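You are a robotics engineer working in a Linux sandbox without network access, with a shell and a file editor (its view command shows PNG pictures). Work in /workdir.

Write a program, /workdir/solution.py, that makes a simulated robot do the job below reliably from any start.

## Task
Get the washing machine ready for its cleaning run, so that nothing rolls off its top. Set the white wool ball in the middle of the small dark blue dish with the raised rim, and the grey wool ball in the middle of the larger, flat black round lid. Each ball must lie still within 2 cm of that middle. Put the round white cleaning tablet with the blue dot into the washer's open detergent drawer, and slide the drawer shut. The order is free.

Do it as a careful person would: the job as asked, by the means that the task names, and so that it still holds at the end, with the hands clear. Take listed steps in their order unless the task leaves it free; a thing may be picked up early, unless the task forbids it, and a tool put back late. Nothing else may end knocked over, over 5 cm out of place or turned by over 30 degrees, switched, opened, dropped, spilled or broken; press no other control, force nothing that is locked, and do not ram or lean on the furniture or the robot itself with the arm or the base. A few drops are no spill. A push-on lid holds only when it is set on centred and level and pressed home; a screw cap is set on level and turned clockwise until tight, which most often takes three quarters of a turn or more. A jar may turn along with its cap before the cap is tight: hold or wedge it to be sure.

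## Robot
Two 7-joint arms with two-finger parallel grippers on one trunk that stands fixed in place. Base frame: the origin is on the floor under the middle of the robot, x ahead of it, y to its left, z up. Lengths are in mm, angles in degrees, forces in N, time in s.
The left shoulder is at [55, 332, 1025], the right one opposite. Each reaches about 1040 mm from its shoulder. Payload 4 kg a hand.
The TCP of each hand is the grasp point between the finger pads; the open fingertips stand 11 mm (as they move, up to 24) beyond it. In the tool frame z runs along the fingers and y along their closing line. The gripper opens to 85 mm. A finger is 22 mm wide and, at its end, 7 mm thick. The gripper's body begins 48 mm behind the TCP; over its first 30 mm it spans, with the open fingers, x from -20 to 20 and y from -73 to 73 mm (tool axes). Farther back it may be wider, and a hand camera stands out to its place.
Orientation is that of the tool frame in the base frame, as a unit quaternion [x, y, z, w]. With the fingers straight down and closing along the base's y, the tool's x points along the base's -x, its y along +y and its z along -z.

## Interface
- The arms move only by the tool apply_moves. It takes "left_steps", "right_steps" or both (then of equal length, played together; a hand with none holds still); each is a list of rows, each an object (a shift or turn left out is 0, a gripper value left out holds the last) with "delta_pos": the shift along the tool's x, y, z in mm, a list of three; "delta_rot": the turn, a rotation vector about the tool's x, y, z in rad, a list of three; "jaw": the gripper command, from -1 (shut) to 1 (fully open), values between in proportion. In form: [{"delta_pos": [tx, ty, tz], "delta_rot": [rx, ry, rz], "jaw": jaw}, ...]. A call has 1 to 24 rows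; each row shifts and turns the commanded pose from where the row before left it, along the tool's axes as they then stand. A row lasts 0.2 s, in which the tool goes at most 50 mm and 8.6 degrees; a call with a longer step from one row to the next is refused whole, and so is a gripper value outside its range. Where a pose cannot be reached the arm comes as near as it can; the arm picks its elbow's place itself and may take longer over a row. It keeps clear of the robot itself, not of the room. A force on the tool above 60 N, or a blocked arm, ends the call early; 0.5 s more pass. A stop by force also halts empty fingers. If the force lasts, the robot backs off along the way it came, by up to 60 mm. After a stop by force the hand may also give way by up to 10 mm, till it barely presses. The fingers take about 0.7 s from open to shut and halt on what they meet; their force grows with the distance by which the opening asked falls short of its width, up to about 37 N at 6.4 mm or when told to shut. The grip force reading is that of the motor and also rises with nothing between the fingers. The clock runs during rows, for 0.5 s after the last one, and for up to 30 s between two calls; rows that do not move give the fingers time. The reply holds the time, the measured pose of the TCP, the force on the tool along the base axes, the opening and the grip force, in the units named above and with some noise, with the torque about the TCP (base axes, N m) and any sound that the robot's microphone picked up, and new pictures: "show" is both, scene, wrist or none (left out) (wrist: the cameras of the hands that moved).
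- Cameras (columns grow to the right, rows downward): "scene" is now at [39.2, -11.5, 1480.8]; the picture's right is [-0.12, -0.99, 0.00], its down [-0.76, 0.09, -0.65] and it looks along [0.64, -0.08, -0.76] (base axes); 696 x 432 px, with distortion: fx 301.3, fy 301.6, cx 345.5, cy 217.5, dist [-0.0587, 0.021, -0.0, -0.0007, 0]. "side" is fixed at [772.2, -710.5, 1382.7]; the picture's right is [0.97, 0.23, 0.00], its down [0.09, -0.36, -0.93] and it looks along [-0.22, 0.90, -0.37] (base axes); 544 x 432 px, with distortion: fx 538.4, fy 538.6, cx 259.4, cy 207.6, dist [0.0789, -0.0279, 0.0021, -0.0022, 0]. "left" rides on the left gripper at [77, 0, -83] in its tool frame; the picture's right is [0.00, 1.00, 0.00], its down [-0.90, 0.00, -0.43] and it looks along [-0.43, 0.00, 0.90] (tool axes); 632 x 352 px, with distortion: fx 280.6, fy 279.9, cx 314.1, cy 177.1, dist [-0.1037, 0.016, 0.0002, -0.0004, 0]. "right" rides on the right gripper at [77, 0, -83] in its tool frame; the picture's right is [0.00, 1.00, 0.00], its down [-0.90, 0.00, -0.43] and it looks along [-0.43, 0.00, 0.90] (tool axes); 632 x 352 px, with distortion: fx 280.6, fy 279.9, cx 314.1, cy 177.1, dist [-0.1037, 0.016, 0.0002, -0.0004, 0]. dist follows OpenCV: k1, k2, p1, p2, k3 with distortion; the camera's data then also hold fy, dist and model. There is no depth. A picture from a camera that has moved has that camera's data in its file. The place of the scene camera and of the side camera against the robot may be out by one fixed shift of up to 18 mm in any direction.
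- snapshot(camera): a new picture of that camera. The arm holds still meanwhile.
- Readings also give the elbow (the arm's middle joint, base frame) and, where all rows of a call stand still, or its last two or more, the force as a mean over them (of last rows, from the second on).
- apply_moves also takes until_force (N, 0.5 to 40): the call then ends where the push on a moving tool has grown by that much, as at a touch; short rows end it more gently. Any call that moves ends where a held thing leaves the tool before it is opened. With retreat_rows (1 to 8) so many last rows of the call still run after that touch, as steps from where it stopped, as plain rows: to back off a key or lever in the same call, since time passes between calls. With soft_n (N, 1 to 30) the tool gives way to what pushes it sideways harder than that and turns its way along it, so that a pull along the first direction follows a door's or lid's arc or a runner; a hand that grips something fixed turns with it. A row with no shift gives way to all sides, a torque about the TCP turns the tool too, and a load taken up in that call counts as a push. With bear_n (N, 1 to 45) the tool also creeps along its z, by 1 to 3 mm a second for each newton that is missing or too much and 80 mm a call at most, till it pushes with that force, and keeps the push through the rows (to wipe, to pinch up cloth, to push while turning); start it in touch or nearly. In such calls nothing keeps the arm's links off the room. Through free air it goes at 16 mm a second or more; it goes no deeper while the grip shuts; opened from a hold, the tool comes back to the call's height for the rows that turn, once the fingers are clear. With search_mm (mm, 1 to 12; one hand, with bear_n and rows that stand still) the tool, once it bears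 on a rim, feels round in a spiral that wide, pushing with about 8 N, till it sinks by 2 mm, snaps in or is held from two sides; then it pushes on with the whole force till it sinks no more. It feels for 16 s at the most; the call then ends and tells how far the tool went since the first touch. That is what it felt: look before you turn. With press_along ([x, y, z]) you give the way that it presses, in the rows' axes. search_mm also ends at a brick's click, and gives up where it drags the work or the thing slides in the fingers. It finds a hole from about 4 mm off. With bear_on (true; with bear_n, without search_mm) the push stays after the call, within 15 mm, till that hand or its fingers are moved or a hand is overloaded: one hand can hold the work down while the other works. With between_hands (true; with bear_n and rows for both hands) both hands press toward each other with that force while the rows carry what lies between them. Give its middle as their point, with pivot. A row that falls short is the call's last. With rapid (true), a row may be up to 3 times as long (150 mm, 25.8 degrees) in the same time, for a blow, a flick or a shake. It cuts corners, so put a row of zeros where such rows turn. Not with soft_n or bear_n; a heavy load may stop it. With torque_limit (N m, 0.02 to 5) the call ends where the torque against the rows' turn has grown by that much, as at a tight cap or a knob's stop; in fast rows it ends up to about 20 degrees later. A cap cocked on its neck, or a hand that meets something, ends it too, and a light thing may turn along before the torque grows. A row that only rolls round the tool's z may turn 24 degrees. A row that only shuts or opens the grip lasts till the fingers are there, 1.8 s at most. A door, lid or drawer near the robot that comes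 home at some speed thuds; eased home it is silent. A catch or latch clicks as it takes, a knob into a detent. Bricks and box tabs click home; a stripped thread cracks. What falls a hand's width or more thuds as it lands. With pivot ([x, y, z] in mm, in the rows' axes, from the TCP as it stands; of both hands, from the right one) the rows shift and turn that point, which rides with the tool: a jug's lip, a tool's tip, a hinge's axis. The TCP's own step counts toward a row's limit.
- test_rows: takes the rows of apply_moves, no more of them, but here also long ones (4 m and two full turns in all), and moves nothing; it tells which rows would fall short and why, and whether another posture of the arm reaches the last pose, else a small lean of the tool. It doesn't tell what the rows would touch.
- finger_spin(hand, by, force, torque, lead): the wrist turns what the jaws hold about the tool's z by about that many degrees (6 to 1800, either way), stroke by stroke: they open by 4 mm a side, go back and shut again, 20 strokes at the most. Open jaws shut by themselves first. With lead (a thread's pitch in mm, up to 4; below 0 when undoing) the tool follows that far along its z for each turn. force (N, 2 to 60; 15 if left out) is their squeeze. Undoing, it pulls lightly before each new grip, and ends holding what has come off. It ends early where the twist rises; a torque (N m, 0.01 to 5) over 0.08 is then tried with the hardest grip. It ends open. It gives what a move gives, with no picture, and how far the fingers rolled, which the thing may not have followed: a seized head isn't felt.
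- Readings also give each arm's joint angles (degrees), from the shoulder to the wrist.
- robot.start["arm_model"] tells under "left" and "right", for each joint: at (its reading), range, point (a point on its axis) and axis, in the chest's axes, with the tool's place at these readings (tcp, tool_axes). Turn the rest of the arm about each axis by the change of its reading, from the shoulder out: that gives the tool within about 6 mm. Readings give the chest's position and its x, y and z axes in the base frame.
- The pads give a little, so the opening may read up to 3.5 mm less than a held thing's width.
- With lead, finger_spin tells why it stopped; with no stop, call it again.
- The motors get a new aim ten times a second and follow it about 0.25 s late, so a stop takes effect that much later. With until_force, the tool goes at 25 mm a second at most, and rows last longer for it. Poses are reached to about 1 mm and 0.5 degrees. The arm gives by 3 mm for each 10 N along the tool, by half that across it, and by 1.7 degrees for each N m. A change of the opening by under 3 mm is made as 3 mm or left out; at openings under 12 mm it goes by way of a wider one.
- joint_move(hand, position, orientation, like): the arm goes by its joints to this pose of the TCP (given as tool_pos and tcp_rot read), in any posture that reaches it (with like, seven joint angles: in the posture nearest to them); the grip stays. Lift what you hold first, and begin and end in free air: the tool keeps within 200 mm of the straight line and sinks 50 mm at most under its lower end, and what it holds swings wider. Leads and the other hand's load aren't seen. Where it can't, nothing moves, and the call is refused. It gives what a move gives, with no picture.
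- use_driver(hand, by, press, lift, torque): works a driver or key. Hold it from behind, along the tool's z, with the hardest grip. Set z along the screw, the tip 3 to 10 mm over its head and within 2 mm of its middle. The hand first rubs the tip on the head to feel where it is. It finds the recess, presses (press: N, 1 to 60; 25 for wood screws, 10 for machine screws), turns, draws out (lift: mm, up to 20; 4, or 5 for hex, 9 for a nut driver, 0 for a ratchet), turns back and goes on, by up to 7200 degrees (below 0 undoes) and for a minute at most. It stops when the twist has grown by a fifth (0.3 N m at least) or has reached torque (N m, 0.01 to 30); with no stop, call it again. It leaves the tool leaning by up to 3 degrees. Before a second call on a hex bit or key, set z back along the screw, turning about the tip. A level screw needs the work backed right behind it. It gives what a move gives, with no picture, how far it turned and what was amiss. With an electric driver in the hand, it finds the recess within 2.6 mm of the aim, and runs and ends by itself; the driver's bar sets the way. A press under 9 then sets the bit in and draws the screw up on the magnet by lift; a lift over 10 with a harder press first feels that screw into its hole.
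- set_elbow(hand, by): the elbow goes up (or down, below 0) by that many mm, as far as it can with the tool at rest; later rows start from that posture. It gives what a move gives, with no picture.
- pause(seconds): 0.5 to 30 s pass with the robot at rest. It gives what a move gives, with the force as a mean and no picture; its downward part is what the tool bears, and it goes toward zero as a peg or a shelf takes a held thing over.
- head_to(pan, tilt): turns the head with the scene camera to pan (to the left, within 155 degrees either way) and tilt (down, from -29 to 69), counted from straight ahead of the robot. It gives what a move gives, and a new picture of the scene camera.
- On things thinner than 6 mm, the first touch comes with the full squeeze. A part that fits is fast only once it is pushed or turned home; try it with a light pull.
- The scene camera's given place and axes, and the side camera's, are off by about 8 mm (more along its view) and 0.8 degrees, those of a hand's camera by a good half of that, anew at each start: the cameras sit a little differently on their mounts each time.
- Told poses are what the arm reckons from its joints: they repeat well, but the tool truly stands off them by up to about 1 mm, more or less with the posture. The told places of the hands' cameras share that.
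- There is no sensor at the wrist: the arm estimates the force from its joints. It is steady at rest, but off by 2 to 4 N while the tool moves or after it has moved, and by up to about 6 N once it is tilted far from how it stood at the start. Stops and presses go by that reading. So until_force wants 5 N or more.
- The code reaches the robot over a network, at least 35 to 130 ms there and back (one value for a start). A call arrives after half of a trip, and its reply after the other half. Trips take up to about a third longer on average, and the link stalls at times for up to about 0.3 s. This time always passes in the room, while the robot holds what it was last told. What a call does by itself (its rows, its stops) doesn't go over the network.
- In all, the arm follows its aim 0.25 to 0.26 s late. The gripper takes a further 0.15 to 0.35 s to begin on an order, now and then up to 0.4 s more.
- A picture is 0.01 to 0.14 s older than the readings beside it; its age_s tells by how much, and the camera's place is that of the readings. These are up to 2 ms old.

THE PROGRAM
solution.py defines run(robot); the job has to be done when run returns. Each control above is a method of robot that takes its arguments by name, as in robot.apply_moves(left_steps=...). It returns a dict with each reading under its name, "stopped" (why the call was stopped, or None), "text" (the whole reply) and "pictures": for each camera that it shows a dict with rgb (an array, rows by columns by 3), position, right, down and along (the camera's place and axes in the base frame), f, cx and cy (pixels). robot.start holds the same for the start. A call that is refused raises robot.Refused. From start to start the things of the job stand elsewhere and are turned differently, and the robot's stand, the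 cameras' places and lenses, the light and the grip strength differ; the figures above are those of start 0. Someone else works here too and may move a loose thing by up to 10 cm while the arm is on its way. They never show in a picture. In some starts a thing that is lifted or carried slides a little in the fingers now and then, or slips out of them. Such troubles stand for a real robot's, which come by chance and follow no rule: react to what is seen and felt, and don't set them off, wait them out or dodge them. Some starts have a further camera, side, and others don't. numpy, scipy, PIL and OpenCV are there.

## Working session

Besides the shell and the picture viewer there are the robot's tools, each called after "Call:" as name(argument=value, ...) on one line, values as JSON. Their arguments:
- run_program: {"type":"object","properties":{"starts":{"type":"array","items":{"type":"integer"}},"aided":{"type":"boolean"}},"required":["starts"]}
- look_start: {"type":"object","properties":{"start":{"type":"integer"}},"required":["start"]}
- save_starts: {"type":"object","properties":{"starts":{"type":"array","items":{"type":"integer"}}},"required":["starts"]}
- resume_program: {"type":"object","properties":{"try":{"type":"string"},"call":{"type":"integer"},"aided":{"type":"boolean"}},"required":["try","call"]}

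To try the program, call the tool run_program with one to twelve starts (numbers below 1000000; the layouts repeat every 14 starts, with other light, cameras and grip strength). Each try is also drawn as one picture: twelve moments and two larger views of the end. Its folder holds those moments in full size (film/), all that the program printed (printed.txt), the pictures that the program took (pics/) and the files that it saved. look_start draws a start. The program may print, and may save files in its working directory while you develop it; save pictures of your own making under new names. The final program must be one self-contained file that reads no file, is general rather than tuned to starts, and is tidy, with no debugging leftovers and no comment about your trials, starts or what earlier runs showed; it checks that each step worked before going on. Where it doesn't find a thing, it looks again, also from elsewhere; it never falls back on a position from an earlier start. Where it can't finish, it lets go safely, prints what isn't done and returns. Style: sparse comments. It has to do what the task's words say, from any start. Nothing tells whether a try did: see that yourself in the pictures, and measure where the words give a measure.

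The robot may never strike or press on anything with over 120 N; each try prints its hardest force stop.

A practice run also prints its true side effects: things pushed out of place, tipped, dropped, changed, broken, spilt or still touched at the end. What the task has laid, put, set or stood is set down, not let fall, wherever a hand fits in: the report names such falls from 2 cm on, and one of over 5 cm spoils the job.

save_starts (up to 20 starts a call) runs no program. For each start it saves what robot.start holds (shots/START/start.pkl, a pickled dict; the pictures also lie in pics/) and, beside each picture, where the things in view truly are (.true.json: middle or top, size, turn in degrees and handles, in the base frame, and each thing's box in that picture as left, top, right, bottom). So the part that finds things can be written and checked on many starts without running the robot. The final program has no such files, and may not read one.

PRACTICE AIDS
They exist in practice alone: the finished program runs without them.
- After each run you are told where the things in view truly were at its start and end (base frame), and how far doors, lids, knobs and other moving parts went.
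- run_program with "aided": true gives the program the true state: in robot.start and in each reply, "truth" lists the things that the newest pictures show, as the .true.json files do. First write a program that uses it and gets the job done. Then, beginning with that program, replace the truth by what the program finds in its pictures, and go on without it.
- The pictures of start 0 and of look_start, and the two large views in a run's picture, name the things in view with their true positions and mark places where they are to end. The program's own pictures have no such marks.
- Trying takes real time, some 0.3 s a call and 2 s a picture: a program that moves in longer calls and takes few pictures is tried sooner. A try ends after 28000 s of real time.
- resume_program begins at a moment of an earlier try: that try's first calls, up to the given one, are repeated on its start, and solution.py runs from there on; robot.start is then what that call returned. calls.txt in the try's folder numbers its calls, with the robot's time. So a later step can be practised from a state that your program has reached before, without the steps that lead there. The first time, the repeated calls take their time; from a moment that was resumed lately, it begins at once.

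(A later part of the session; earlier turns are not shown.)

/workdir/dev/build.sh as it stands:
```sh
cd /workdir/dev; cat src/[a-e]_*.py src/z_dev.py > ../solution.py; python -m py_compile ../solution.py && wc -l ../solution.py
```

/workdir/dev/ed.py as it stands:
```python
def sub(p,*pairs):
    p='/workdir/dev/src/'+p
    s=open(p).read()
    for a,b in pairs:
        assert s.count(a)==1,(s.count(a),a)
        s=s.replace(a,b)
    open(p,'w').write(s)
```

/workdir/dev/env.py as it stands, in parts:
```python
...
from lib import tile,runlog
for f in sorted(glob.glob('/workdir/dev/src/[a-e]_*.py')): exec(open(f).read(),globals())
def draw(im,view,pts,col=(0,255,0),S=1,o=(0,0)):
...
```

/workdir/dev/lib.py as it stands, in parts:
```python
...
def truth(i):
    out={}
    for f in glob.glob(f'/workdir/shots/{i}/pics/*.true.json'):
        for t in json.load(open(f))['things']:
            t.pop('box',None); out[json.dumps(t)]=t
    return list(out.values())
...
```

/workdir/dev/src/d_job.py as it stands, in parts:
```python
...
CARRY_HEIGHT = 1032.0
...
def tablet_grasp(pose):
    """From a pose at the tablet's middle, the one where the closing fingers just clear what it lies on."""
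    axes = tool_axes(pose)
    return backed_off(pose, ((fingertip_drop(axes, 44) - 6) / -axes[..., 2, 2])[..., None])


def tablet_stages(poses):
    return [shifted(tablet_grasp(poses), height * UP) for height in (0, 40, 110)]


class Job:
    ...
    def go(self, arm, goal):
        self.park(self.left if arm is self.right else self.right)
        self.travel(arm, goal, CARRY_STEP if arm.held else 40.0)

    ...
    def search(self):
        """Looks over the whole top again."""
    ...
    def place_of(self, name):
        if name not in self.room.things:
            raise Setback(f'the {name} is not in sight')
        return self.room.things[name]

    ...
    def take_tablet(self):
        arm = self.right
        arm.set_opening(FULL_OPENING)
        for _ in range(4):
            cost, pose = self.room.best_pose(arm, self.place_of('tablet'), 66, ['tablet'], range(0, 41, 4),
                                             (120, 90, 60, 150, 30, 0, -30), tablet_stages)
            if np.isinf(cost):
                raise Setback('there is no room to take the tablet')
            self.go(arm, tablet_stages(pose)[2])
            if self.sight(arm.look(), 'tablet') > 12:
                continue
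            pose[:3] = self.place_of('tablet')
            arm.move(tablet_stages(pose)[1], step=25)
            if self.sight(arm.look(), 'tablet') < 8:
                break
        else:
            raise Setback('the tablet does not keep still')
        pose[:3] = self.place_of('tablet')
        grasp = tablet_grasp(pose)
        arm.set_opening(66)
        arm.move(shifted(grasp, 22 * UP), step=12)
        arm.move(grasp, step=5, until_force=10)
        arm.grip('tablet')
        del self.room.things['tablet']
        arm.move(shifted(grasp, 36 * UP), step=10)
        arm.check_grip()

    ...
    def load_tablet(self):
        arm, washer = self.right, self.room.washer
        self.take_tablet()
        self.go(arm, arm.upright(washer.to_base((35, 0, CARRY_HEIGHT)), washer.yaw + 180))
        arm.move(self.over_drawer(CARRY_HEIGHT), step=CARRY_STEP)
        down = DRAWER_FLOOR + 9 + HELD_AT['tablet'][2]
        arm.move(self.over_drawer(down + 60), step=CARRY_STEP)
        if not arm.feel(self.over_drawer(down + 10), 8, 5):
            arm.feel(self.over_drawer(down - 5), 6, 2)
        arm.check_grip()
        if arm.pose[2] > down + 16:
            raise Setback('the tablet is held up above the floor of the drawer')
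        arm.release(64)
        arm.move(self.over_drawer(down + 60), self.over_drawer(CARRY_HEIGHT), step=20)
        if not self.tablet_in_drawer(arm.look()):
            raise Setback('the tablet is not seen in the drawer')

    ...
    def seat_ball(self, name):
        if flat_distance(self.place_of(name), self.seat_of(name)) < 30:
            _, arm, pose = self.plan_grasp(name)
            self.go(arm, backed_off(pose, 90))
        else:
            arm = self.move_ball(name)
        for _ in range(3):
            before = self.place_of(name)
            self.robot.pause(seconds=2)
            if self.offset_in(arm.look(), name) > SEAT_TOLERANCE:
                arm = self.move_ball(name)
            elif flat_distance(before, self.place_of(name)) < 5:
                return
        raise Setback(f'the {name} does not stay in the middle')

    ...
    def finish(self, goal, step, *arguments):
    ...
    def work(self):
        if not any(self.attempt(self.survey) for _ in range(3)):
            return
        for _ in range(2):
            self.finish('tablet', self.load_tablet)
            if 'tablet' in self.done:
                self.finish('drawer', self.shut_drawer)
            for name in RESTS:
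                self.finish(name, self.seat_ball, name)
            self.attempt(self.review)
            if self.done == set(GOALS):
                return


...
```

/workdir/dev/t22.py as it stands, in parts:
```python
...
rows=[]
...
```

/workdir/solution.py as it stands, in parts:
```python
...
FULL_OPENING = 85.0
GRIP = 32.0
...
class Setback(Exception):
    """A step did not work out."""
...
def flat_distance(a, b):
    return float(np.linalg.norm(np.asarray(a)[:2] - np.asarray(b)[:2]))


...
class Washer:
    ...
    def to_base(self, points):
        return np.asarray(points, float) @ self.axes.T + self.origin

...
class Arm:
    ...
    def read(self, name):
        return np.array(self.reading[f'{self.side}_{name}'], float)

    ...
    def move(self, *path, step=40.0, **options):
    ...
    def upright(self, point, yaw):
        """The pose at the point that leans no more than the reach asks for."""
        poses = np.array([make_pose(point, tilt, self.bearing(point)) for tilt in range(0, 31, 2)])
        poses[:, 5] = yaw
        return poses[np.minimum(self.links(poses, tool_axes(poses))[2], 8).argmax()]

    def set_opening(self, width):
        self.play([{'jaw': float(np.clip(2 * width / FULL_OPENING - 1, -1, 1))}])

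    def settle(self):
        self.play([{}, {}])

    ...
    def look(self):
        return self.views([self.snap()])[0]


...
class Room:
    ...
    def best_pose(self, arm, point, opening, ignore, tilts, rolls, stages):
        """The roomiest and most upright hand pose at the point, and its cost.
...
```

Call:
run_program(starts=[8,10,12,13,16,17], aided=true)

```text
start 8: the program ran to its end; ended at 272 s after 167 calls; force stops 0; side effects: none; picture: runs/011_start8/film.png
truly, at the start (base frame, mm): dryer ball middle [861.0, -34.0, 1003.0], turned 146.0 degrees; soap coaster middle [713.0, -45.0, 979.0], turned -1.0 degrees; dryer ball middle [778.0, 254.0, 1003.0], turned 92.0 degrees; black lid middle [618.0, 165.0, 976.0], turned -108.0 degrees; washer cleaning tablet middle [596.0, -317.0, 979.0], turned 66.0 degrees; detergent drawer top [520.0, 177.0, 868.0], turned 0.0 degrees; detergent drawer middle [445.0, 177.0, 894.0], slid to 125.0 (shut 0.0, open 170.0); wash program dial middle [491.0, -57.0, 911.0], turned to 50.0 degrees (shut 0.0, open 200.0); washer power button middle [489.0, -217.0, 881.0], slid to -0.0 (shut 0.0, open 4.0); washer start button middle [489.0, -282.0, 881.0], slid to -0.0 (shut 0.0, open 4.0); stain spray trigger middle [751.0, -150.0, 1150.0], turned to -0.0 degrees (shut 0.0, open 20.0); stain spray middle [740.0, -180.0, 1083.0], turned -110.0 degrees
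truly, at the end (base frame, mm): dryer ball middle [711.0, -47.0, 1007.0], turned 139.0 degrees; soap coaster middle [712.0, -46.0, 979.0], turned -1.0 degrees; dryer ball middle [618.0, 163.0, 1015.0], turned 42.0 degrees; black lid middle [618.0, 167.0, 976.0], turned -108.0 degrees; washer cleaning tablet middle [580.0, 178.0, 876.0], turned -170.0 degrees; detergent drawer middle [570.0, 177.0, 894.0], slid to 0.0 (shut 0.0, open 170.0); washer start button middle [489.0, -282.0, 881.0], slid to -0.0 (shut 0.0, open 4.0)
truly, parts that move: detergent drawer slides from 0 (shut) to 170 (open) mm: 125 at the start, -0 to 125 on the way, 0 at the end; wash program dial turns from 0 (shut) to 200 (open) degrees: 50 at the start, 50 to 50 on the way, 50 at the end; washer power button slides from 0 (shut) to 4 (open) mm: -0 at the start, -0 to -0 on the way, -0 at the end; washer start button slides from 0 (shut) to 4 (open) mm: -0 at the start, -0 to -0 on the way, -0 at the end; stain spray trigger turns from 0 (shut) to 20 (open) degrees: -0 at the start, -0 to -0 on the way, -0 at the end; washer door turns from 0 (shut) to 125 (open) degrees: 4.5 at the start, 4.5 to 4.5 on the way, 4.5 at the end; washer hot valve turns from 0 (shut) to 90 (open) degrees: 90 at the start, 90 to 90 on the way, 90 at the end; washer cold valve turns from 0 (shut) to 90 (open) degrees: 90 at the start, 90 to 90 on the way, 90 at the end
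Setback: the right arm was stopped: stopped in row 20 (right hand): the held thing left the tool; the commanded pose is now the measured one
Setback: the right arm was stopped: stopped in row 7 (right hand): the held thing left the tool; the commanded pose is now the measured one
The washer is ready.

start 10: the program ran to its end; ended at 184 s after 105 calls; force stops 0; side effects: none; picture: runs/011_start10/film.png
truly, at the start (base frame, mm): dryer ball middle [911.0, -30.0, 1003.0], turned -68.0 degrees; soap coaster middle [616.0, -55.0, 979.0], turned -180.0 degrees; dryer ball middle [889.0, 120.0, 1003.0], turned -153.0 degrees; black lid middle [648.0, 142.0, 976.0], turned -150.0 degrees; washer cleaning tablet middle [569.0, -212.0, 979.0], turned 157.0 degrees; detergent drawer top [520.0, 127.0, 868.0], turned 0.0 degrees; detergent drawer middle [445.0, 127.0, 894.0], slid to 125.0 (shut 0.0, open 170.0); wash program dial middle [491.0, -107.0, 911.0], turned to 50.0 degrees (shut 0.0, open 200.0); washer power button middle [489.0, -267.0, 881.0], slid to -0.0 (shut 0.0, open 4.0); washer start button middle [489.0, -332.0, 881.0], slid to -0.0 (shut 0.0, open 4.0); stain spray trigger middle [751.0, -200.0, 1150.0], turned to -0.0 degrees (shut 0.0, open 20.0); stain spray middle [740.0, -230.0, 1083.0], turned -110.0 degrees
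truly, at the end (base frame, mm): dryer ball middle [615.0, -53.0, 1007.0], turned -95.0 degrees; soap coaster middle [616.0, -55.0, 979.0], turned -180.0 degrees; dryer ball middle [640.0, 145.0, 1015.0], turned -154.0 degrees; black lid middle [648.0, 142.0, 976.0], turned -150.0 degrees; washer cleaning tablet middle [580.0, 127.0, 876.0], turned -126.0 degrees; detergent drawer middle [570.0, 127.0, 894.0], slid to 0.0 (shut 0.0, open 170.0); washer start button middle [489.0, -332.0, 881.0], slid to -0.0 (shut 0.0, open 4.0); washer power button middle [489.0, -267.0, 881.0], slid to -0.0 (shut 0.0, open 4.0)
truly, parts that move: detergent drawer slides from 0 (shut) to 170 (open) mm: 125 at the start, -0 to 125 on the way, 0 at the end; wash program dial turns from 0 (shut) to 200 (open) degrees: 50 at the start, 50 to 50 on the way, 50 at the end; washer power button slides from 0 (shut) to 4 (open) mm: -0 at the start, -0 to -0 on the way, -0 at the end; washer start button slides from 0 (shut) to 4 (open) mm: -0 at the start, -0 to -0 on the way, -0 at the end; stain spray trigger turns from 0 (shut) to 20 (open) degrees: -0 at the start, -0 to -0 on the way, -0 at the end; washer door turns from 0 (shut) to 125 (open) degrees: 4.5 at the start, 4.5 to 4.5 on the way, 4.5 at the end; washer hot valve turns from 0 (shut) to 90 (open) degrees: 90 at the start, 90 to 90 on the way, 90 at the end; washer cold valve turns from 0 (shut) to 90 (open) degrees: 90 at the start, 90 to 90 on the way, 90 at the end
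The washer is ready.

start 12: the program ran to its end; ended at 175 s after 99 calls; force stops 0; side effects: none; picture: runs/011_start12/film.png
truly, at the start (base frame, mm): dryer ball middle [789.0, -34.0, 1003.0], turned -174.0 degrees; soap coaster middle [539.0, -66.0, 979.0], turned 133.0 degrees; dryer ball middle [808.0, 113.0, 1003.0], turned -51.0 degrees; black lid middle [597.0, 216.0, 976.0], turned -109.0 degrees; washer cleaning tablet middle [508.0, -215.0, 979.0], turned -25.0 degrees; detergent drawer top [470.0, 177.0, 868.0], turned 0.0 degrees; detergent drawer middle [395.0, 177.0, 894.0], slid to 125.0 (shut 0.0, open 170.0); wash program dial middle [441.0, -57.0, 911.0], turned to 50.0 degrees (shut 0.0, open 200.0); stain spray trigger middle [701.0, -150.0, 1150.0], turned to -0.0 degrees (shut 0.0, open 20.0); washer power button middle [439.0, -217.0, 881.0], slid to -0.0 (shut 0.0, open 4.0); stain spray middle [690.0, -180.0, 1083.0], turned -110.0 degrees; washer start button middle [439.0, -282.0, 881.0], slid to -0.0 (shut 0.0, open 4.0)
truly, at the end (base frame, mm): dryer ball middle [538.0, -66.0, 1007.0], turned 174.0 degrees; soap coaster middle [539.0, -66.0, 979.0], turned 134.0 degrees; dryer ball middle [597.0, 217.0, 1015.0], turned -46.0 degrees; black lid middle [597.0, 216.0, 976.0], turned -109.0 degrees; washer cleaning tablet middle [531.0, 177.0, 876.0], turned 21.0 degrees; detergent drawer middle [520.0, 177.0, 894.0], slid to 0.0 (shut 0.0, open 170.0); washer start button middle [439.0, -282.0, 881.0], slid to -0.0 (shut 0.0, open 4.0)
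truly, parts that move: detergent drawer slides from 0 (shut) to 170 (open) mm: 125 at the start, -0 to 125 on the way, 0 at the end; wash program dial turns from 0 (shut) to 200 (open) degrees: 50 at the start, 50 to 50 on the way, 50 at the end; stain spray trigger turns from 0 (shut) to 20 (open) degrees: -0 at the start, -0 to -0 on the way, -0 at the end; washer power button slides from 0 (shut) to 4 (open) mm: -0 at the start, -0 to -0 on the way, -0 at the end; washer start button slides from 0 (shut) to 4 (open) mm: -0 at the start, -0 to -0 on the way, -0 at the end; washer door turns from 0 (shut) to 125 (open) degrees: 4.5 at the start, 4.5 to 4.5 on the way, 4.5 at the end; washer hot valve turns from 0 (shut) to 90 (open) degrees: 90 at the start, 90 to 90 on the way, 90 at the end; washer cold valve turns from 0 (shut) to 90 (open) degrees: 90 at the start, 90 to 90 on the way, 90 at the end
The washer is ready.

start 13: the program ran to its end; ended at 175 s after 97 calls; force stops 0; side effects: none; picture: runs/011_start13/film.png
truly, at the start (base frame, mm): dryer ball middle [799.0, -30.0, 1003.0], turned -43.0 degrees; soap coaster middle [528.0, -3.0, 979.0], turned 178.0 degrees; dryer ball middle [776.0, 188.0, 1003.0], turned 113.0 degrees; black lid middle [575.0, 166.0, 976.0], turned -166.0 degrees; washer cleaning tablet middle [557.0, -120.0, 979.0], turned -171.0 degrees; detergent drawer top [470.0, 227.0, 868.0], turned 0.0 degrees; detergent drawer middle [395.0, 227.0, 894.0], slid to 125.0 (shut 0.0, open 170.0); wash program dial middle [441.0, -7.0, 911.0], turned to 50.0 degrees (shut 0.0, open 200.0); fabric rinse bottle middle [850.0, -670.0, 1009.0], turned 0.0 degrees
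truly, at the end (base frame, mm): dryer ball middle [530.0, -3.0, 1007.0], turned -36.0 degrees; soap coaster middle [529.0, -1.0, 979.0], turned 178.0 degrees; dryer ball middle [574.0, 167.0, 1015.0], turned 108.0 degrees; black lid middle [575.0, 166.0, 976.0], turned -166.0 degrees; washer cleaning tablet middle [531.0, 227.0, 876.0], turned -133.0 degrees; detergent drawer middle [520.0, 227.0, 894.0], slid to 0.0 (shut 0.0, open 170.0)
truly, parts that move: detergent drawer slides from 0 (shut) to 170 (open) mm: 125 at the start, -0 to 125 on the way, 0 at the end; wash program dial turns from 0 (shut) to 200 (open) degrees: 50 at the start, 50 to 50 on the way, 50 at the end; stain spray trigger turns from 0 (shut) to 20 (open) degrees: -0 at the start, -0 to -0 on the way, -0 at the end; washer power button slides from 0 (shut) to 4 (open) mm: -0 at the start, -0 to -0 on the way, -0 at the end; washer start button slides from 0 (shut) to 4 (open) mm: -0 at the start, -0 to -0 on the way, -0 at the end; washer door turns from 0 (shut) to 125 (open) degrees: 4.5 at the start, 4.5 to 4.5 on the way, 4.5 at the end; washer hot valve turns from 0 (shut) to 90 (open) degrees: 90 at the start, 90 to 90 on the way, 90 at the end; washer cold valve turns from 0 (shut) to 90 (open) degrees: 90 at the start, 90 to 90 on the way, 90 at the end
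The washer is ready.

start 16: the program ran to its end; ended at 186 s after 103 calls; force stops 0; side effects: none; picture: runs/011_start16/film.png
truly, at the start (base frame, mm): dryer ball middle [937.0, -27.0, 1003.0], turned -119.0 degrees; soap coaster middle [542.0, -2.0, 979.0], turned 84.0 degrees; dryer ball middle [961.0, 195.0, 1003.0], turned 33.0 degrees; black lid middle [555.0, 235.0, 976.0], turned 1.0 degrees; washer cleaning tablet middle [537.0, -207.0, 979.0], turned 121.0 degrees; detergent drawer top [470.0, 227.0, 868.0], turned 0.0 degrees; detergent drawer middle [395.0, 227.0, 894.0], slid to 125.0 (shut 0.0, open 170.0); wash program dial middle [441.0, -7.0, 911.0], turned to 50.0 degrees (shut 0.0, open 200.0); washer power button middle [439.0, -167.0, 881.0], slid to -0.0 (shut 0.0, open 4.0); stain spray trigger middle [701.0, -100.0, 1150.0], turned to -0.0 degrees (shut 0.0, open 20.0); washer start button middle [439.0, -232.0, 881.0], slid to -0.0 (shut 0.0, open 4.0); stain spray middle [690.0, -130.0, 1083.0], turned -110.0 degrees; white pressing cloth middle [736.0, -252.0, 995.0], its own corners [[705.0, -411.0, 937.0], [802.0, -261.0, 970.0], [815.0, -106.0, 971.0], [594.0, -184.0, 971.0]], 51% lying open
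truly, at the end (base frame, mm): dryer ball middle [537.0, 4.0, 1007.0], turned -132.0 degrees; soap coaster middle [541.0, -2.0, 979.0], turned 84.0 degrees; dryer ball middle [555.0, 236.0, 1015.0], turned 35.0 degrees; black lid middle [555.0, 235.0, 976.0], turned 2.0 degrees; washer cleaning tablet middle [530.0, 228.0, 876.0], turned 162.0 degrees; detergent drawer middle [520.0, 227.0, 894.0], slid to 0.0 (shut 0.0, open 170.0)
truly, parts that move: detergent drawer slides from 0 (shut) to 170 (open) mm: 125 at the start, -0 to 125 on the way, 0 at the end; wash program dial turns from 0 (shut) to 200 (open) degrees: 50 at the start, 50 to 50 on the way, 50 at the end; washer power button slides from 0 (shut) to 4 (open) mm: -0 at the start, -0 to -0 on the way, -0 at the end; stain spray trigger turns from 0 (shut) to 20 (open) degrees: -0 at the start, -0 to -0 on the way, -0 at the end; washer start button slides from 0 (shut) to 4 (open) mm: -0 at the start, -0 to -0 on the way, -0 at the end; washer door turns from 0 (shut) to 125 (open) degrees: 4.5 at the start, 4.5 to 4.5 on the way, 4.5 at the end; washer hot valve turns from 0 (shut) to 90 (open) degrees: 90 at the start, 90 to 90 on the way, 90 at the end; washer cold valve turns from 0 (shut) to 90 (open) degrees: 90 at the start, 90 to 90 on the way, 90 at the end
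The washer is ready.

start 17: the program ran to its end; ended at 179 s after 101 calls; force stops 0; side effects: none; picture: runs/011_start17/film.png
truly, at the start (base frame, mm): dryer ball middle [803.0, -101.0, 1003.0], turned -45.0 degrees; soap coaster middle [560.0, -34.0, 979.0], turned 4.0 degrees; dryer ball middle [779.0, 229.0, 1003.0], turned -130.0 degrees; black lid middle [626.0, 199.0, 976.0], turned -175.0 degrees; washer cleaning tablet middle [556.0, -167.0, 979.0], turned -73.0 degrees; detergent drawer top [470.0, 177.0, 868.0], turned 0.0 degrees; detergent drawer middle [395.0, 177.0, 894.0], slid to 125.0 (shut 0.0, open 170.0); wash program dial middle [441.0, -57.0, 911.0], turned to 50.0 degrees (shut 0.0, open 200.0); stain spray trigger middle [701.0, -150.0, 1150.0], turned to -0.0 degrees (shut 0.0, open 20.0); washer power button middle [439.0, -217.0, 881.0], slid to -0.0 (shut 0.0, open 4.0); stain spray middle [690.0, -180.0, 1083.0], turned -110.0 degrees; washer start button middle [439.0, -282.0, 881.0], slid to -0.0 (shut 0.0, open 4.0)
truly, at the end (base frame, mm): dryer ball middle [563.0, -36.0, 1007.0], turned -31.0 degrees; soap coaster middle [560.0, -34.0, 979.0], turned 4.0 degrees; dryer ball middle [625.0, 199.0, 1015.0], turned -144.0 degrees; black lid middle [625.0, 196.0, 976.0], turned -175.0 degrees; washer cleaning tablet middle [530.0, 177.0, 876.0], turned -31.0 degrees; detergent drawer middle [520.0, 177.0, 894.0], slid to 0.0 (shut 0.0, open 170.0); washer start button middle [439.0, -282.0, 881.0], slid to -0.0 (shut 0.0, open 4.0)
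truly, parts that move: detergent drawer slides from 0 (shut) to 170 (open) mm: 125 at the start, -0 to 125 on the way, 0 at the end; wash program dial turns from 0 (shut) to 200 (open) degrees: 50 at the start, 50 to 50 on the way, 50 at the end; stain spray trigger turns from 0 (shut) to 20 (open) degrees: -0 at the start, -0 to -0 on the way, -0 at the end; washer power button slides from 0 (shut) to 4 (open) mm: -0 at the start, -0 to -0 on the way, -0 at the end; washer start button slides from 0 (shut) to 4 (open) mm: -0 at the start, -0 to -0 on the way, -0 at the end; washer door turns from 0 (shut) to 125 (open) degrees: 4.5 at the start, 4.5 to 4.5 on the way, 4.5 at the end; washer hot valve turns from 0 (shut) to 90 (open) degrees: 90 at the start, 90 to 90 on the way, 90 at the end; washer cold valve turns from 0 (shut) to 90 (open) degrees: 90 at the start, 90 to 90 on the way, 90 at the end
The washer is ready.
```

```bash
cd /workdir; cut -c1-165 runs/011_start8/trace.txt | grep -B9 -A1 "held thing left\|stop=stopped in row [0-9]* (right hand): the he" | grep -v "try\|shade"; echo; for s in 10 16; do echo == $s; cut -c1-130 runs/011_start$s/trace.txt | sed -n '/grip.*take_ball/,/miss/p' | grep -v "try\|shade\|snaps\|set_opening" | sed 's/<move_ball.*t=/ t=/' | head -$([ $s = 10 ] && echo 22 || echo 0); done;  cut -c1-130 runs/011_start16/trace.txt | sed -n '/miss grey/,/miss/p' | grep -v "try\|shade\|snaps\|set_opening" | sed 's/<move_ball.*t=/ t=/' | tail -24
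```

```text
23 apply set_opening:629<take_tablet:946<load_tablet:960 t=48.5 r p=[596.2, -316.8, 1034.8] F=[0.1, 1.1, 2.2] w=66.5 g=0.1 stop=None | 
24 apply take_tablet:947<load_tablet:960 t=49.5 r p=[596.2, -317.1, 1016.1] F=[-1.1, 0.5, 2.8] w=66.5 g=0.1 stop=None | 
25 apply take_tablet:948<load_tablet:960 t=51.0 r p=[596.2, -317.0, 994.9] F=[-1.7, 0.4, -0.4] w=66.5 g=0.0 stop=None | 
26 apply set_opening:629<grip:635<take_tablet:949 t=52.2 r p=[596.2, -317.0, 995.0] F=[-1.7, 0.5, -0.2] w=43.3 g=25.6 stop=None | 
27 apply settle:632<grip:636<take_tablet:949 t=53.1 r p=[596.2, -317.0, 995.0] F=[-1.7, 0.4, -0.2] w=43.3 g=25.1 stop=None | 
28 apply take_tablet:951<load_tablet:960 t=54.5 r p=[595.9, -317.2, 1031.3] F=[-1.9, 1.4, -1.4] w=43.3 g=25.6 stop=None | 
    TRUE washer cleaning tablet [596.0, -317.0, 1015.0]
29 apply load_tablet:961 t=58.9 r p=[578.2, -2.6, 1032.2] F=[-1.7, 0.0, 0.1] w=32.3 g=0.0 stop=stopped in row 20 (right hand): the held thing left the tool; the comm
    TRUE washer cleaning tablet [580.0, -41.0, 979.0]
--
56 apply set_opening:629<take_tablet:946<load_tablet:960 t=100.7 r p=[580.2, -42.1, 1035.6] F=[-1.3, 0.9, -0.7] w=66.1 g=0.0 stop=None | 
57 apply take_tablet:947<load_tablet:960 t=101.7 r p=[579.3, -41.8, 1017.8] F=[-0.9, 1.3, 0.2] w=66.1 g=0.0 stop=None | 
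58 apply take_tablet:948<load_tablet:960 t=103.2 r p=[579.5, -42.0, 995.4] F=[-0.3, 2.2, 0.6] w=66.1 g=0.2 stop=None | 
59 apply set_opening:629<grip:635<take_tablet:949 t=104.6 r p=[579.5, -42.1, 995.9] F=[-0.3, 2.0, 1.0] w=43.3 g=25.5 stop=None | 
60 apply settle:632<grip:636<take_tablet:949 t=105.6 r p=[579.5, -42.1, 995.9] F=[-0.2, 2.0, 1.2] w=43.3 g=25.3 stop=None | 
61 apply take_tablet:951<load_tablet:960 t=106.9 r p=[578.9, -42.1, 1032.0] F=[-1.3, 1.1, -1.4] w=42.9 g=25.1 stop=None | 
    TRUE washer cleaning tablet [580.0, -42.0, 1011.0]
62 apply load_tablet:961 t=108.7 r p=[576.0, 9.9, 1031.9] F=[-1.7, 0.1, 0.7] w=31.9 g=0.1 stop=stopped in row 7 (right hand): the held thing left the tool; the comma
    TRUE washer cleaning tablet [567.0, -11.0, 979.0]

== 10
    TRUE dryer ball [893.0, 120.0, 999.0]
62 apply settle:632<grip:636<take_ball:1044 t=118.5 l p=[891.0, 122.3, 1000.1] F=[1.0, 0.9, 1.8] w=40.4 g=22.8 stop=None | 
63 apply take_ball:1046 t=120.0 l p=[890.9, 122.0, 1028.4] F=[0.4, 0.3, 0.1] w=40.4 g=23.1 stop=None
    TRUE dryer ball [889.0, 121.0, 1027.0]
64 apply set_ball:1056 t=124.4 l p=[615.3, 154.5, 1037.4] F=[1.6, 1.0, 0.4] w=40.0 g=23.0 stop=None 
    TRUE dryer ball [609.0, 155.0, 1039.0]
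       fit lid [648.45 143.5 ] 0.67 1.0
66 apply set_ball:1061 t=125.6 l p=[646.1, 144.0, 1037.1] F=[0.3, 0.5, -0.1] w=40.0 g=22.4 stop=None
    TRUE dryer ball [639.0, 145.0, 1038.0]
       fit lid [649.13 143.42] 0.54 1.0
68 apply feel:620<leave:1073<set_ball:1068 t=129.5 l p=[646.9, 144.0, 1007.0] F=[1.7, -0.4, 1.5] w=40.0 g=23.2 stop=None | 
    TRUE dryer ball [640.0, 145.0, 1008.0]
    TRUE dryer ball [640.0, 145.0, 1011.0]
    TRUE dryer ball [640.0, 145.0, 1015.0]
71 apply leave:1079<set_ball:1068 t=133.2 l p=[647.7, 144.0, 1019.5] F=[1.9, 1.8, -0.5] w=75.2 g=0.1 stop=None | 
73 apply leave:1081<set_ball:1068 t=136.1 l p=[619.2, 152.9, 1098.2] F=[1.6, 0.0, -0.6] w=85.2 g=0.0 stop=None | 
74 pause seat_ball:1097 t=138.7 l p=[619.6, 152.9, 1098.4] F=[1.7, 0.0, -0.8] w=85.2 g=0.1 t=138.7 r p=[327.0, -500.5, 1228.0] F=[
       fit lid [648.27 143.13] 1.0 0.94
       sharp grey ball [ 638.82  147.06 1015.  ] 0.78
       miss grey ball 10.23
    TRUE dryer ball [915.0, -30.0, 1000.0]
84 apply settle:632<grip:636<take_ball:1044 t=150.6 l p=[912.6, -27.8, 999.8] F=[0.7, 0.4, 2.5] w=40.4 g=22.9 stop=None | 
== 16
77 apply take_ball:1043 t=147.1 l p=[935.7, -26.8, 998.5] F=[0.6, 0.5, -2.0] w=85.2 g=0.0 stop=None 
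    TRUE dryer ball [941.0, -29.0, 996.0]
79 apply settle:632<grip:636<take_ball:1044 t=150.1 l p=[935.8, -26.5, 998.2] F=[1.0, 0.7, -0.8] w=38.8 g=31.1 stop=None | 
80 apply take_ball:1046 t=151.5 l p=[935.7, -26.6, 1026.6] F=[-0.5, 1.0, -2.9] w=38.8 g=31.4 stop=No
    TRUE dryer ball [941.0, -29.0, 1024.0]
81 apply set_ball:1056 t=156.9 l p=[574.8, 44.1, 1027.6] F=[0.8, 0.9, -0.7] w=38.4 g=30.9 stop=None 
    TRUE dryer ball [571.0, 46.0, 1027.0]
82 apply set_ball:1056 t=158.5 l p=[513.8, 18.6, 1028.2] F=[-0.1, 0.7, -0.3] w=38.4 g=30.1 stop=None
    TRUE dryer ball [510.0, 21.0, 1029.0]
       fit dish [542.84  -1.75] 0.62 1.0
84 apply set_ball:1061 t=159.5 l p=[538.8, 0.2, 1027.2] F=[-0.1, 0.8, -1.2] w=38.4 g=30.1 stop=None 
    TRUE dryer ball [536.0, 2.0, 1028.0]
       fit dish [543.14  -1.94] 0.5 1.0
86 apply feel:620<leave:1073<set_ball:1068 t=163.4 l p=[540.3, 0.5, 999.2] F=[-0.1, 0.6, 3.1] w=38.8 g=30.9 stop=None | 
    TRUE dryer ball [537.0, 3.0, 1000.0]
    TRUE dryer ball [536.0, 3.0, 1003.0]
    TRUE soap coaster [539.0, -6.0, 979.0]
    TRUE dryer ball [537.0, 4.0, 1007.0]
89 apply leave:1079<set_ball:1068 t=167.3 l p=[539.6, 0.8, 1009.8] F=[0.3, -0.3, -2.3] w=75.2 g=0.1 stop=None | 
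91 apply leave:1081<set_ball:1068 t=170.6 l p=[516.2, 16.8, 1088.5] F=[0.1, 0.3, -0.9] w=85.2 g=0.2 stop=None | 
92 pause seat_ball:1097 t=173.2 l p=[516.2, 16.6, 1088.1] F=[0.0, 0.2, -0.7] w=85.2 g=0.0 t=173.2 r p=[330.2, -498.9, 1229.5] F=[-
       fit dish [540.97  -1.45] 1.0 1.0
       sharp white ball [ 536.36    6.68 1007.  ] 0.82
       miss white ball 9.35
```

```bash
cd /workdir/dev; cat > moves.py <<'E'
import sys,glob,re,numpy as np,lib
for f in sorted(glob.glob(f'/workdir/runs/{sys.argv[1]}_start*/trace.txt')):
    s=int(f.split('start')[1].split('/')[0]);known={};prev='';out=[]
    for t in lib.truth(s%14):
        if 'centre' in t: known.setdefault(t['name'],[]).append(np.array(t['centre']))
    w=85
    for l in open(f):
        m=re.match(r'\s+TRUE (.*) (\[.*\])',l)
        if not m:
            if l[0].isdigit(): prev=l.split(' t=')[0][:50]
            q=re.search(r' w=([\d.]+)',l)
            if q: w=float(q[1])
            continue
        c=np.array(eval(m[2]));d=min(np.linalg.norm((c-k)[:2]) for k in known[m[1]]);known[m[1]].append(c)
        if d>8 and (not 35<w<52 and w>1 or m[1] in('soap coaster','black lid')): out.append(f'{m[1]} {c} by {d:.0f} at {prev}')
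    print(f.split('/')[-2],out)
E
python moves.py '0[01][0189]'
```

```text
008_start0 []
008_start7 []
009_start1 []
009_start11 ['washer cleaning tablet [ 524. -304.  979.] by 49 at 21 apply take_tablet:890<load_tablet:911', 'washer cleaning tablet [ 522. -294.  979.] by 10 at 22 snaps take_tablet:891<load_tablet:911\n', 'washer cleaning tablet [ 511. -255.  979.] by 41 at 23 apply take_tablet:886<load_tablet:911']
009_start2 []
009_start3 []
009_start4 ['washer cleaning tablet [ 547. -303.  979.] by 36 at 21 snaps take_tablet:891<load_tablet:911\n']
009_start7 ['washer cleaning tablet [548.  58. 979.] by 120 at 27 apply load_tablet:912']
010_start11 []
010_start5 ['washer cleaning tablet [ 593. -301.  979.] by 50 at 21 apply take_tablet:934<load_tablet:955']
010_start6 []
010_start7 ['washer cleaning tablet [538. -57. 979.] by 27 at 21 apply take_tablet:934<load_tablet:955', 'washer cleaning tablet [513. -53. 979.] by 25 at 22 snaps take_tablet:935<load_tablet:955\n']
010_start8 []
010_start9 []
011_start10 ['washer cleaning tablet [ 571. -184.  979.] by 28 at 21 apply take_tablet:939<load_tablet:960', 'washer cleaning tablet [ 572. -163.  979.] by 21 at 22 snaps take_tablet:940<load_tablet:960\n', 'washer cleaning tablet [ 572. -151.  979.] by 12 at 23 apply take_tablet:935<load_tablet:960']
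011_start12 []
011_start13 []
011_start16 []
011_start17 []
011_start8 ['washer cleaning tablet [580. -41. 979.] by 276 at 29 apply load_tablet:961', 'washer cleaning tablet [567. -11. 979.] by 33 at 62 apply load_tablet:961']
```

```bash
cd /workdir; for r in 009_start4 010_start5 010_start7 011_start10; do echo == $r; sed -n '/take_tablet/,/grip/p' runs/$r/trace.txt | sed '/grip/q' | grep -v shade | sed 's/<load_tablet:[0-9]*//; s/ F=.*//' | cut -c1-90 | head -18; done
```

```text
== 009_start4
16 apply set_opening:596<take_tablet:880 t=33.2 r p=[330.0, -500.0, 1230.1]
17 apply park:788<take_tablet:886 t=35.7 l p=[319.6, 499.6, 1231.2]
18 apply take_tablet:886 t=40.5 r p=[543.3, -351.7, 1104.7]
19 snaps take_tablet:887
       try tablet [ 543.17 -342.82  979.  ] 1.18
20 apply take_tablet:890 t=42.0 r p=[543.4, -343.8, 1034.8]
    TRUE washer cleaning tablet [543.0, -339.0, 979.0]
21 snaps take_tablet:891
    TRUE washer cleaning tablet [547.0, -303.0, 979.0]
       try tablet [ 548.98 -305.34  979.  ] 0.95
22 apply take_tablet:886 t=43.7 r p=[547.1, -307.1, 1105.4]
    TRUE washer cleaning tablet [548.0, -296.0, 979.0]
23 snaps take_tablet:887
       try tablet [ 547.27 -295.23  979.  ] 1.17
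24 apply take_tablet:890 t=45.1 r p=[547.7, -296.9, 1035.3]
25 snaps take_tablet:891
       try tablet [ 548.08 -293.83  979.  ] 1.2
26 apply set_opening:596<take_tablet:897 t=46.5 r p=[547.9, -296.8, 1035.2]
== 010_start5
17 apply set_opening:627<take_tablet:924 t=36.2 r p=[330.3, -500.1, 1230.5]
18 apply park:830<take_tablet:930 t=38.8 l p=[319.6, 500.0, 1230.0]
19 apply take_tablet:930 t=43.4 r p=[599.7, -354.8, 1104.6]
20 snaps take_tablet:931
       try tablet [ 593.02 -351.7   979.  ] 1.31
21 apply take_tablet:934 t=44.8 r p=[593.1, -350.7, 1035.2]
    TRUE washer cleaning tablet [593.0, -301.0, 979.0]
22 snaps take_tablet:935
    TRUE washer cleaning tablet [593.0, -298.0, 979.0]
       try tablet [ 593.52 -300.2   979.  ] 0.95
23 apply take_tablet:930 t=46.6 r p=[592.2, -297.6, 1105.2]
24 snaps take_tablet:931
       try tablet [ 592.58 -298.31  979.  ] 1.3
25 apply take_tablet:934 t=47.9 r p=[592.5, -298.5, 1035.3]
26 snaps take_tablet:935
       try tablet [ 592.52 -295.65  979.  ] 1.33
27 apply set_opening:627<take_tablet:941 t=49.1 r p=[592.5, -298.5, 1035.1]
28 apply take_tablet:942 t=50.1 r p=[592.5, -297.8, 1016.5]
== 010_start7
16 apply set_opening:627<take_tablet:924 t=33.8 r p=[329.8, -500.1, 1229.6]
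17 apply park:830<take_tablet:930 t=36.4 l p=[319.2, 499.9, 1230.4]
18 apply take_tablet:930 t=41.8 r p=[559.8, -71.6, 1108.2]
19 apply take_tablet:930 t=42.6 r p=[565.0, -60.5, 1105.8]
20 snaps take_tablet:931
       try tablet [567.81 -60.84 979.  ] 1.32
21 apply take_tablet:934 t=44.1 r p=[568.3, -61.5, 1035.5]
    TRUE washer cleaning tablet [538.0, -57.0, 979.0]
22 snaps take_tablet:935
    TRUE washer cleaning tablet [513.0, -53.0, 979.0]
       try tablet [543.87 -58.22 979.  ] 0.95
23 apply take_tablet:930 t=45.8 r p=[541.9, -57.3, 1106.6]
    TRUE washer cleaning tablet [508.0, -52.0, 979.0]
24 snaps take_tablet:931
       try tablet [509.05 -51.61 979.  ] 0.94
25 apply take_tablet:930 t=47.2 r p=[508.4, -51.8, 1106.5]
26 snaps take_tablet:931
       try tablet [508.07 -52.01 979.  ] 1.32
== 011_start10
17 apply set_opening:629<take_tablet:929 t=36.1 r p=[330.1, -499.9, 1229.8]
18 apply park:835<take_tablet:935 t=38.8 l p=[320.2, 500.0, 1230.8]
19 apply take_tablet:935 t=43.7 r p=[573.1, -212.2, 1104.6]
20 snaps take_tablet:936
       try tablet [ 572.39 -209.88  979.  ] 1.31
21 apply take_tablet:939 t=45.1 r p=[569.7, -211.0, 1035.1]
    TRUE washer cleaning tablet [571.0, -184.0, 979.0]
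22 snaps take_tablet:940
    TRUE washer cleaning tablet [572.0, -163.0, 979.0]
       try tablet [ 569.8 -202.2  979. ] 1.18
23 apply take_tablet:935 t=46.4 r p=[570.3, -195.5, 1105.5]
    TRUE washer cleaning tablet [572.0, -151.0, 979.0]
24 snaps take_tablet:936
       try tablet [ 574.04 -148.48  979.  ] 0.95
25 apply take_tablet:935 t=48.4 r p=[574.3, -150.7, 1104.6]
26 snaps take_tablet:936
       try tablet [ 574.13 -153.92  979.  ] 1.31
27 apply take_tablet:939 t=49.6 r p=[573.6, -151.2, 1034.8]
```

```bash
cd /workdir/dev; python - <<'E'
from ed import sub
sub('d_job.py',
("""        arm.set_opening(FULL_OPENING)
        for _ in range(4):
            cost, pose = self.room.best_pose(arm, self.place_of('tablet'), 66""","""        arm.set_opening(FULL_OPENING)
        for _ in range(5):
            cost, pose = self.room.best_pose(arm, self.place_of('tablet'), 66"""),
("""            arm.move(tablet_stages(pose)[1], step=25)
""","""            arm.move(tablet_stages(pose)[1], step=25)
            arm.set_opening(66)
"""),
("""        grasp = tablet_grasp(pose)
        arm.set_opening(66)
""","""        grasp = tablet_grasp(pose)
"""),
("""        self.go(arm, arm.upright(washer.to_base((35, 0, CARRY_HEIGHT)), washer.yaw + 180))
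""","""        self.go(arm, arm.upright(washer.to_base((75, 0, CARRY_HEIGHT)), washer.yaw + 180))
"""),
("        for _ in range(2):\n            self.finish('tablet'","        for _ in range(3):\n            self.finish('tablet'"))
import lib
print({i:[t['centre'][:2] for t in lib.truth(i) if t['name']=='washer cleaning tablet'] for i in range(14)})
E
cat > src/y_sabotage.py <<'E'


_SC = {}
_LAYOUT = {}
_todo = []
_take_tablet, _play, _init = Job.take_tablet, Arm.play, Job.__init__


def _job_init(self, robot):
    _init(self, robot)
    c = [t['centre'] for t in robot.start['truth'] if t['name'] == 'washer cleaning tablet'][0]
    _todo[:] = _SC.get(min(_LAYOUT, key=lambda i: flat_distance(c, _LAYOUT[i])), []); Arm.job = self


def _take(self):
    _take_tablet(self)
    if _todo and _todo[0][0] == 'tablet':
        _, rest, off = _todo.pop(0); arm = self.right
        pose = arm.aim.copy(); pose[:2] = self.room.things[rest][:2] + off
        self.go(arm, pose); arm.set_opening(70); arm.settle(); arm.set_opening(GRIP); arm.look()
        raise Setback(f'TEST drop over {rest} {off}')


def _playing(self, rows, **options):
    if _todo and self.held and _todo[0][0] == self.held and len(rows) > 6 and not options:
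        _, where = _todo.pop(0); k = min(int(len(rows) * where), len(rows) - 1)
        _play(self, rows[:k] + [dict(rows[k], jaw=1)] + rows[k + 1:k + 4]); self.aim = self.pose; self.look(); self.robot.pause(seconds=3); self.robot.head_to(pan=0, tilt=45)
        return f'TEST drop at {self.pose[:3].round()}'
    return _play(self, rows, **options)


Job.take_tablet, Arm.play, Job.__init__ = _take, _playing, _job_init
E
cat > sab.sh <<'E'
cd /workdir/dev
python - "$1" <<'P'
import sys,lib,glob
s=open('src/y_sabotage.py').read()
L={i:[t['centre'][:2] for t in lib.truth(i) if t['name']=='washer cleaning tablet'][0] for i in range(14)}
s=s.replace('_SC = {}','_SC = '+sys.argv[1]).replace('_LAYOUT = {}','_LAYOUT = '+repr(L))
open('../solution.py','w').write(''.join(open(f).read() for f in sorted(glob.glob('src/[a-e]_*.py')))+s+open('src/z_dev.py').read())
P
E
sh sab.sh "{0:[('tablet','dish',(0,12)),('grey ball',.4),('white ball',.5)],6:[('tablet','dish',(5,-47)),('white ball',.85)],9:[('tablet','lid',(0,-70)),('grey ball',.8)],12:[('tablet','lid',(10,10)),('tablet','dish',(-30,20))]}"; tail -c 300 ../solution.py >/dev/null; python -c "import ast;ast.parse(open('/workdir/solution.py').read())"
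```

```text
{0: [[523.0, -276.0]], 1: [[586.0, -332.0]], 2: [[537.0, -207.0]], 3: [[556.0, -167.0]], 4: [[543.0, -344.0]], 5: [[594.0, -351.0]], 6: [[609.0, -293.0]], 7: [[565.0, -62.0]], 8: [[596.0, -317.0]], 9: [[545.0, -212.0]], 10: [[569.0, -212.0]], 11: [[536.0, -351.0]], 12: [[508.0, -215.0]], 13: [[557.0, -120.0]]}
```

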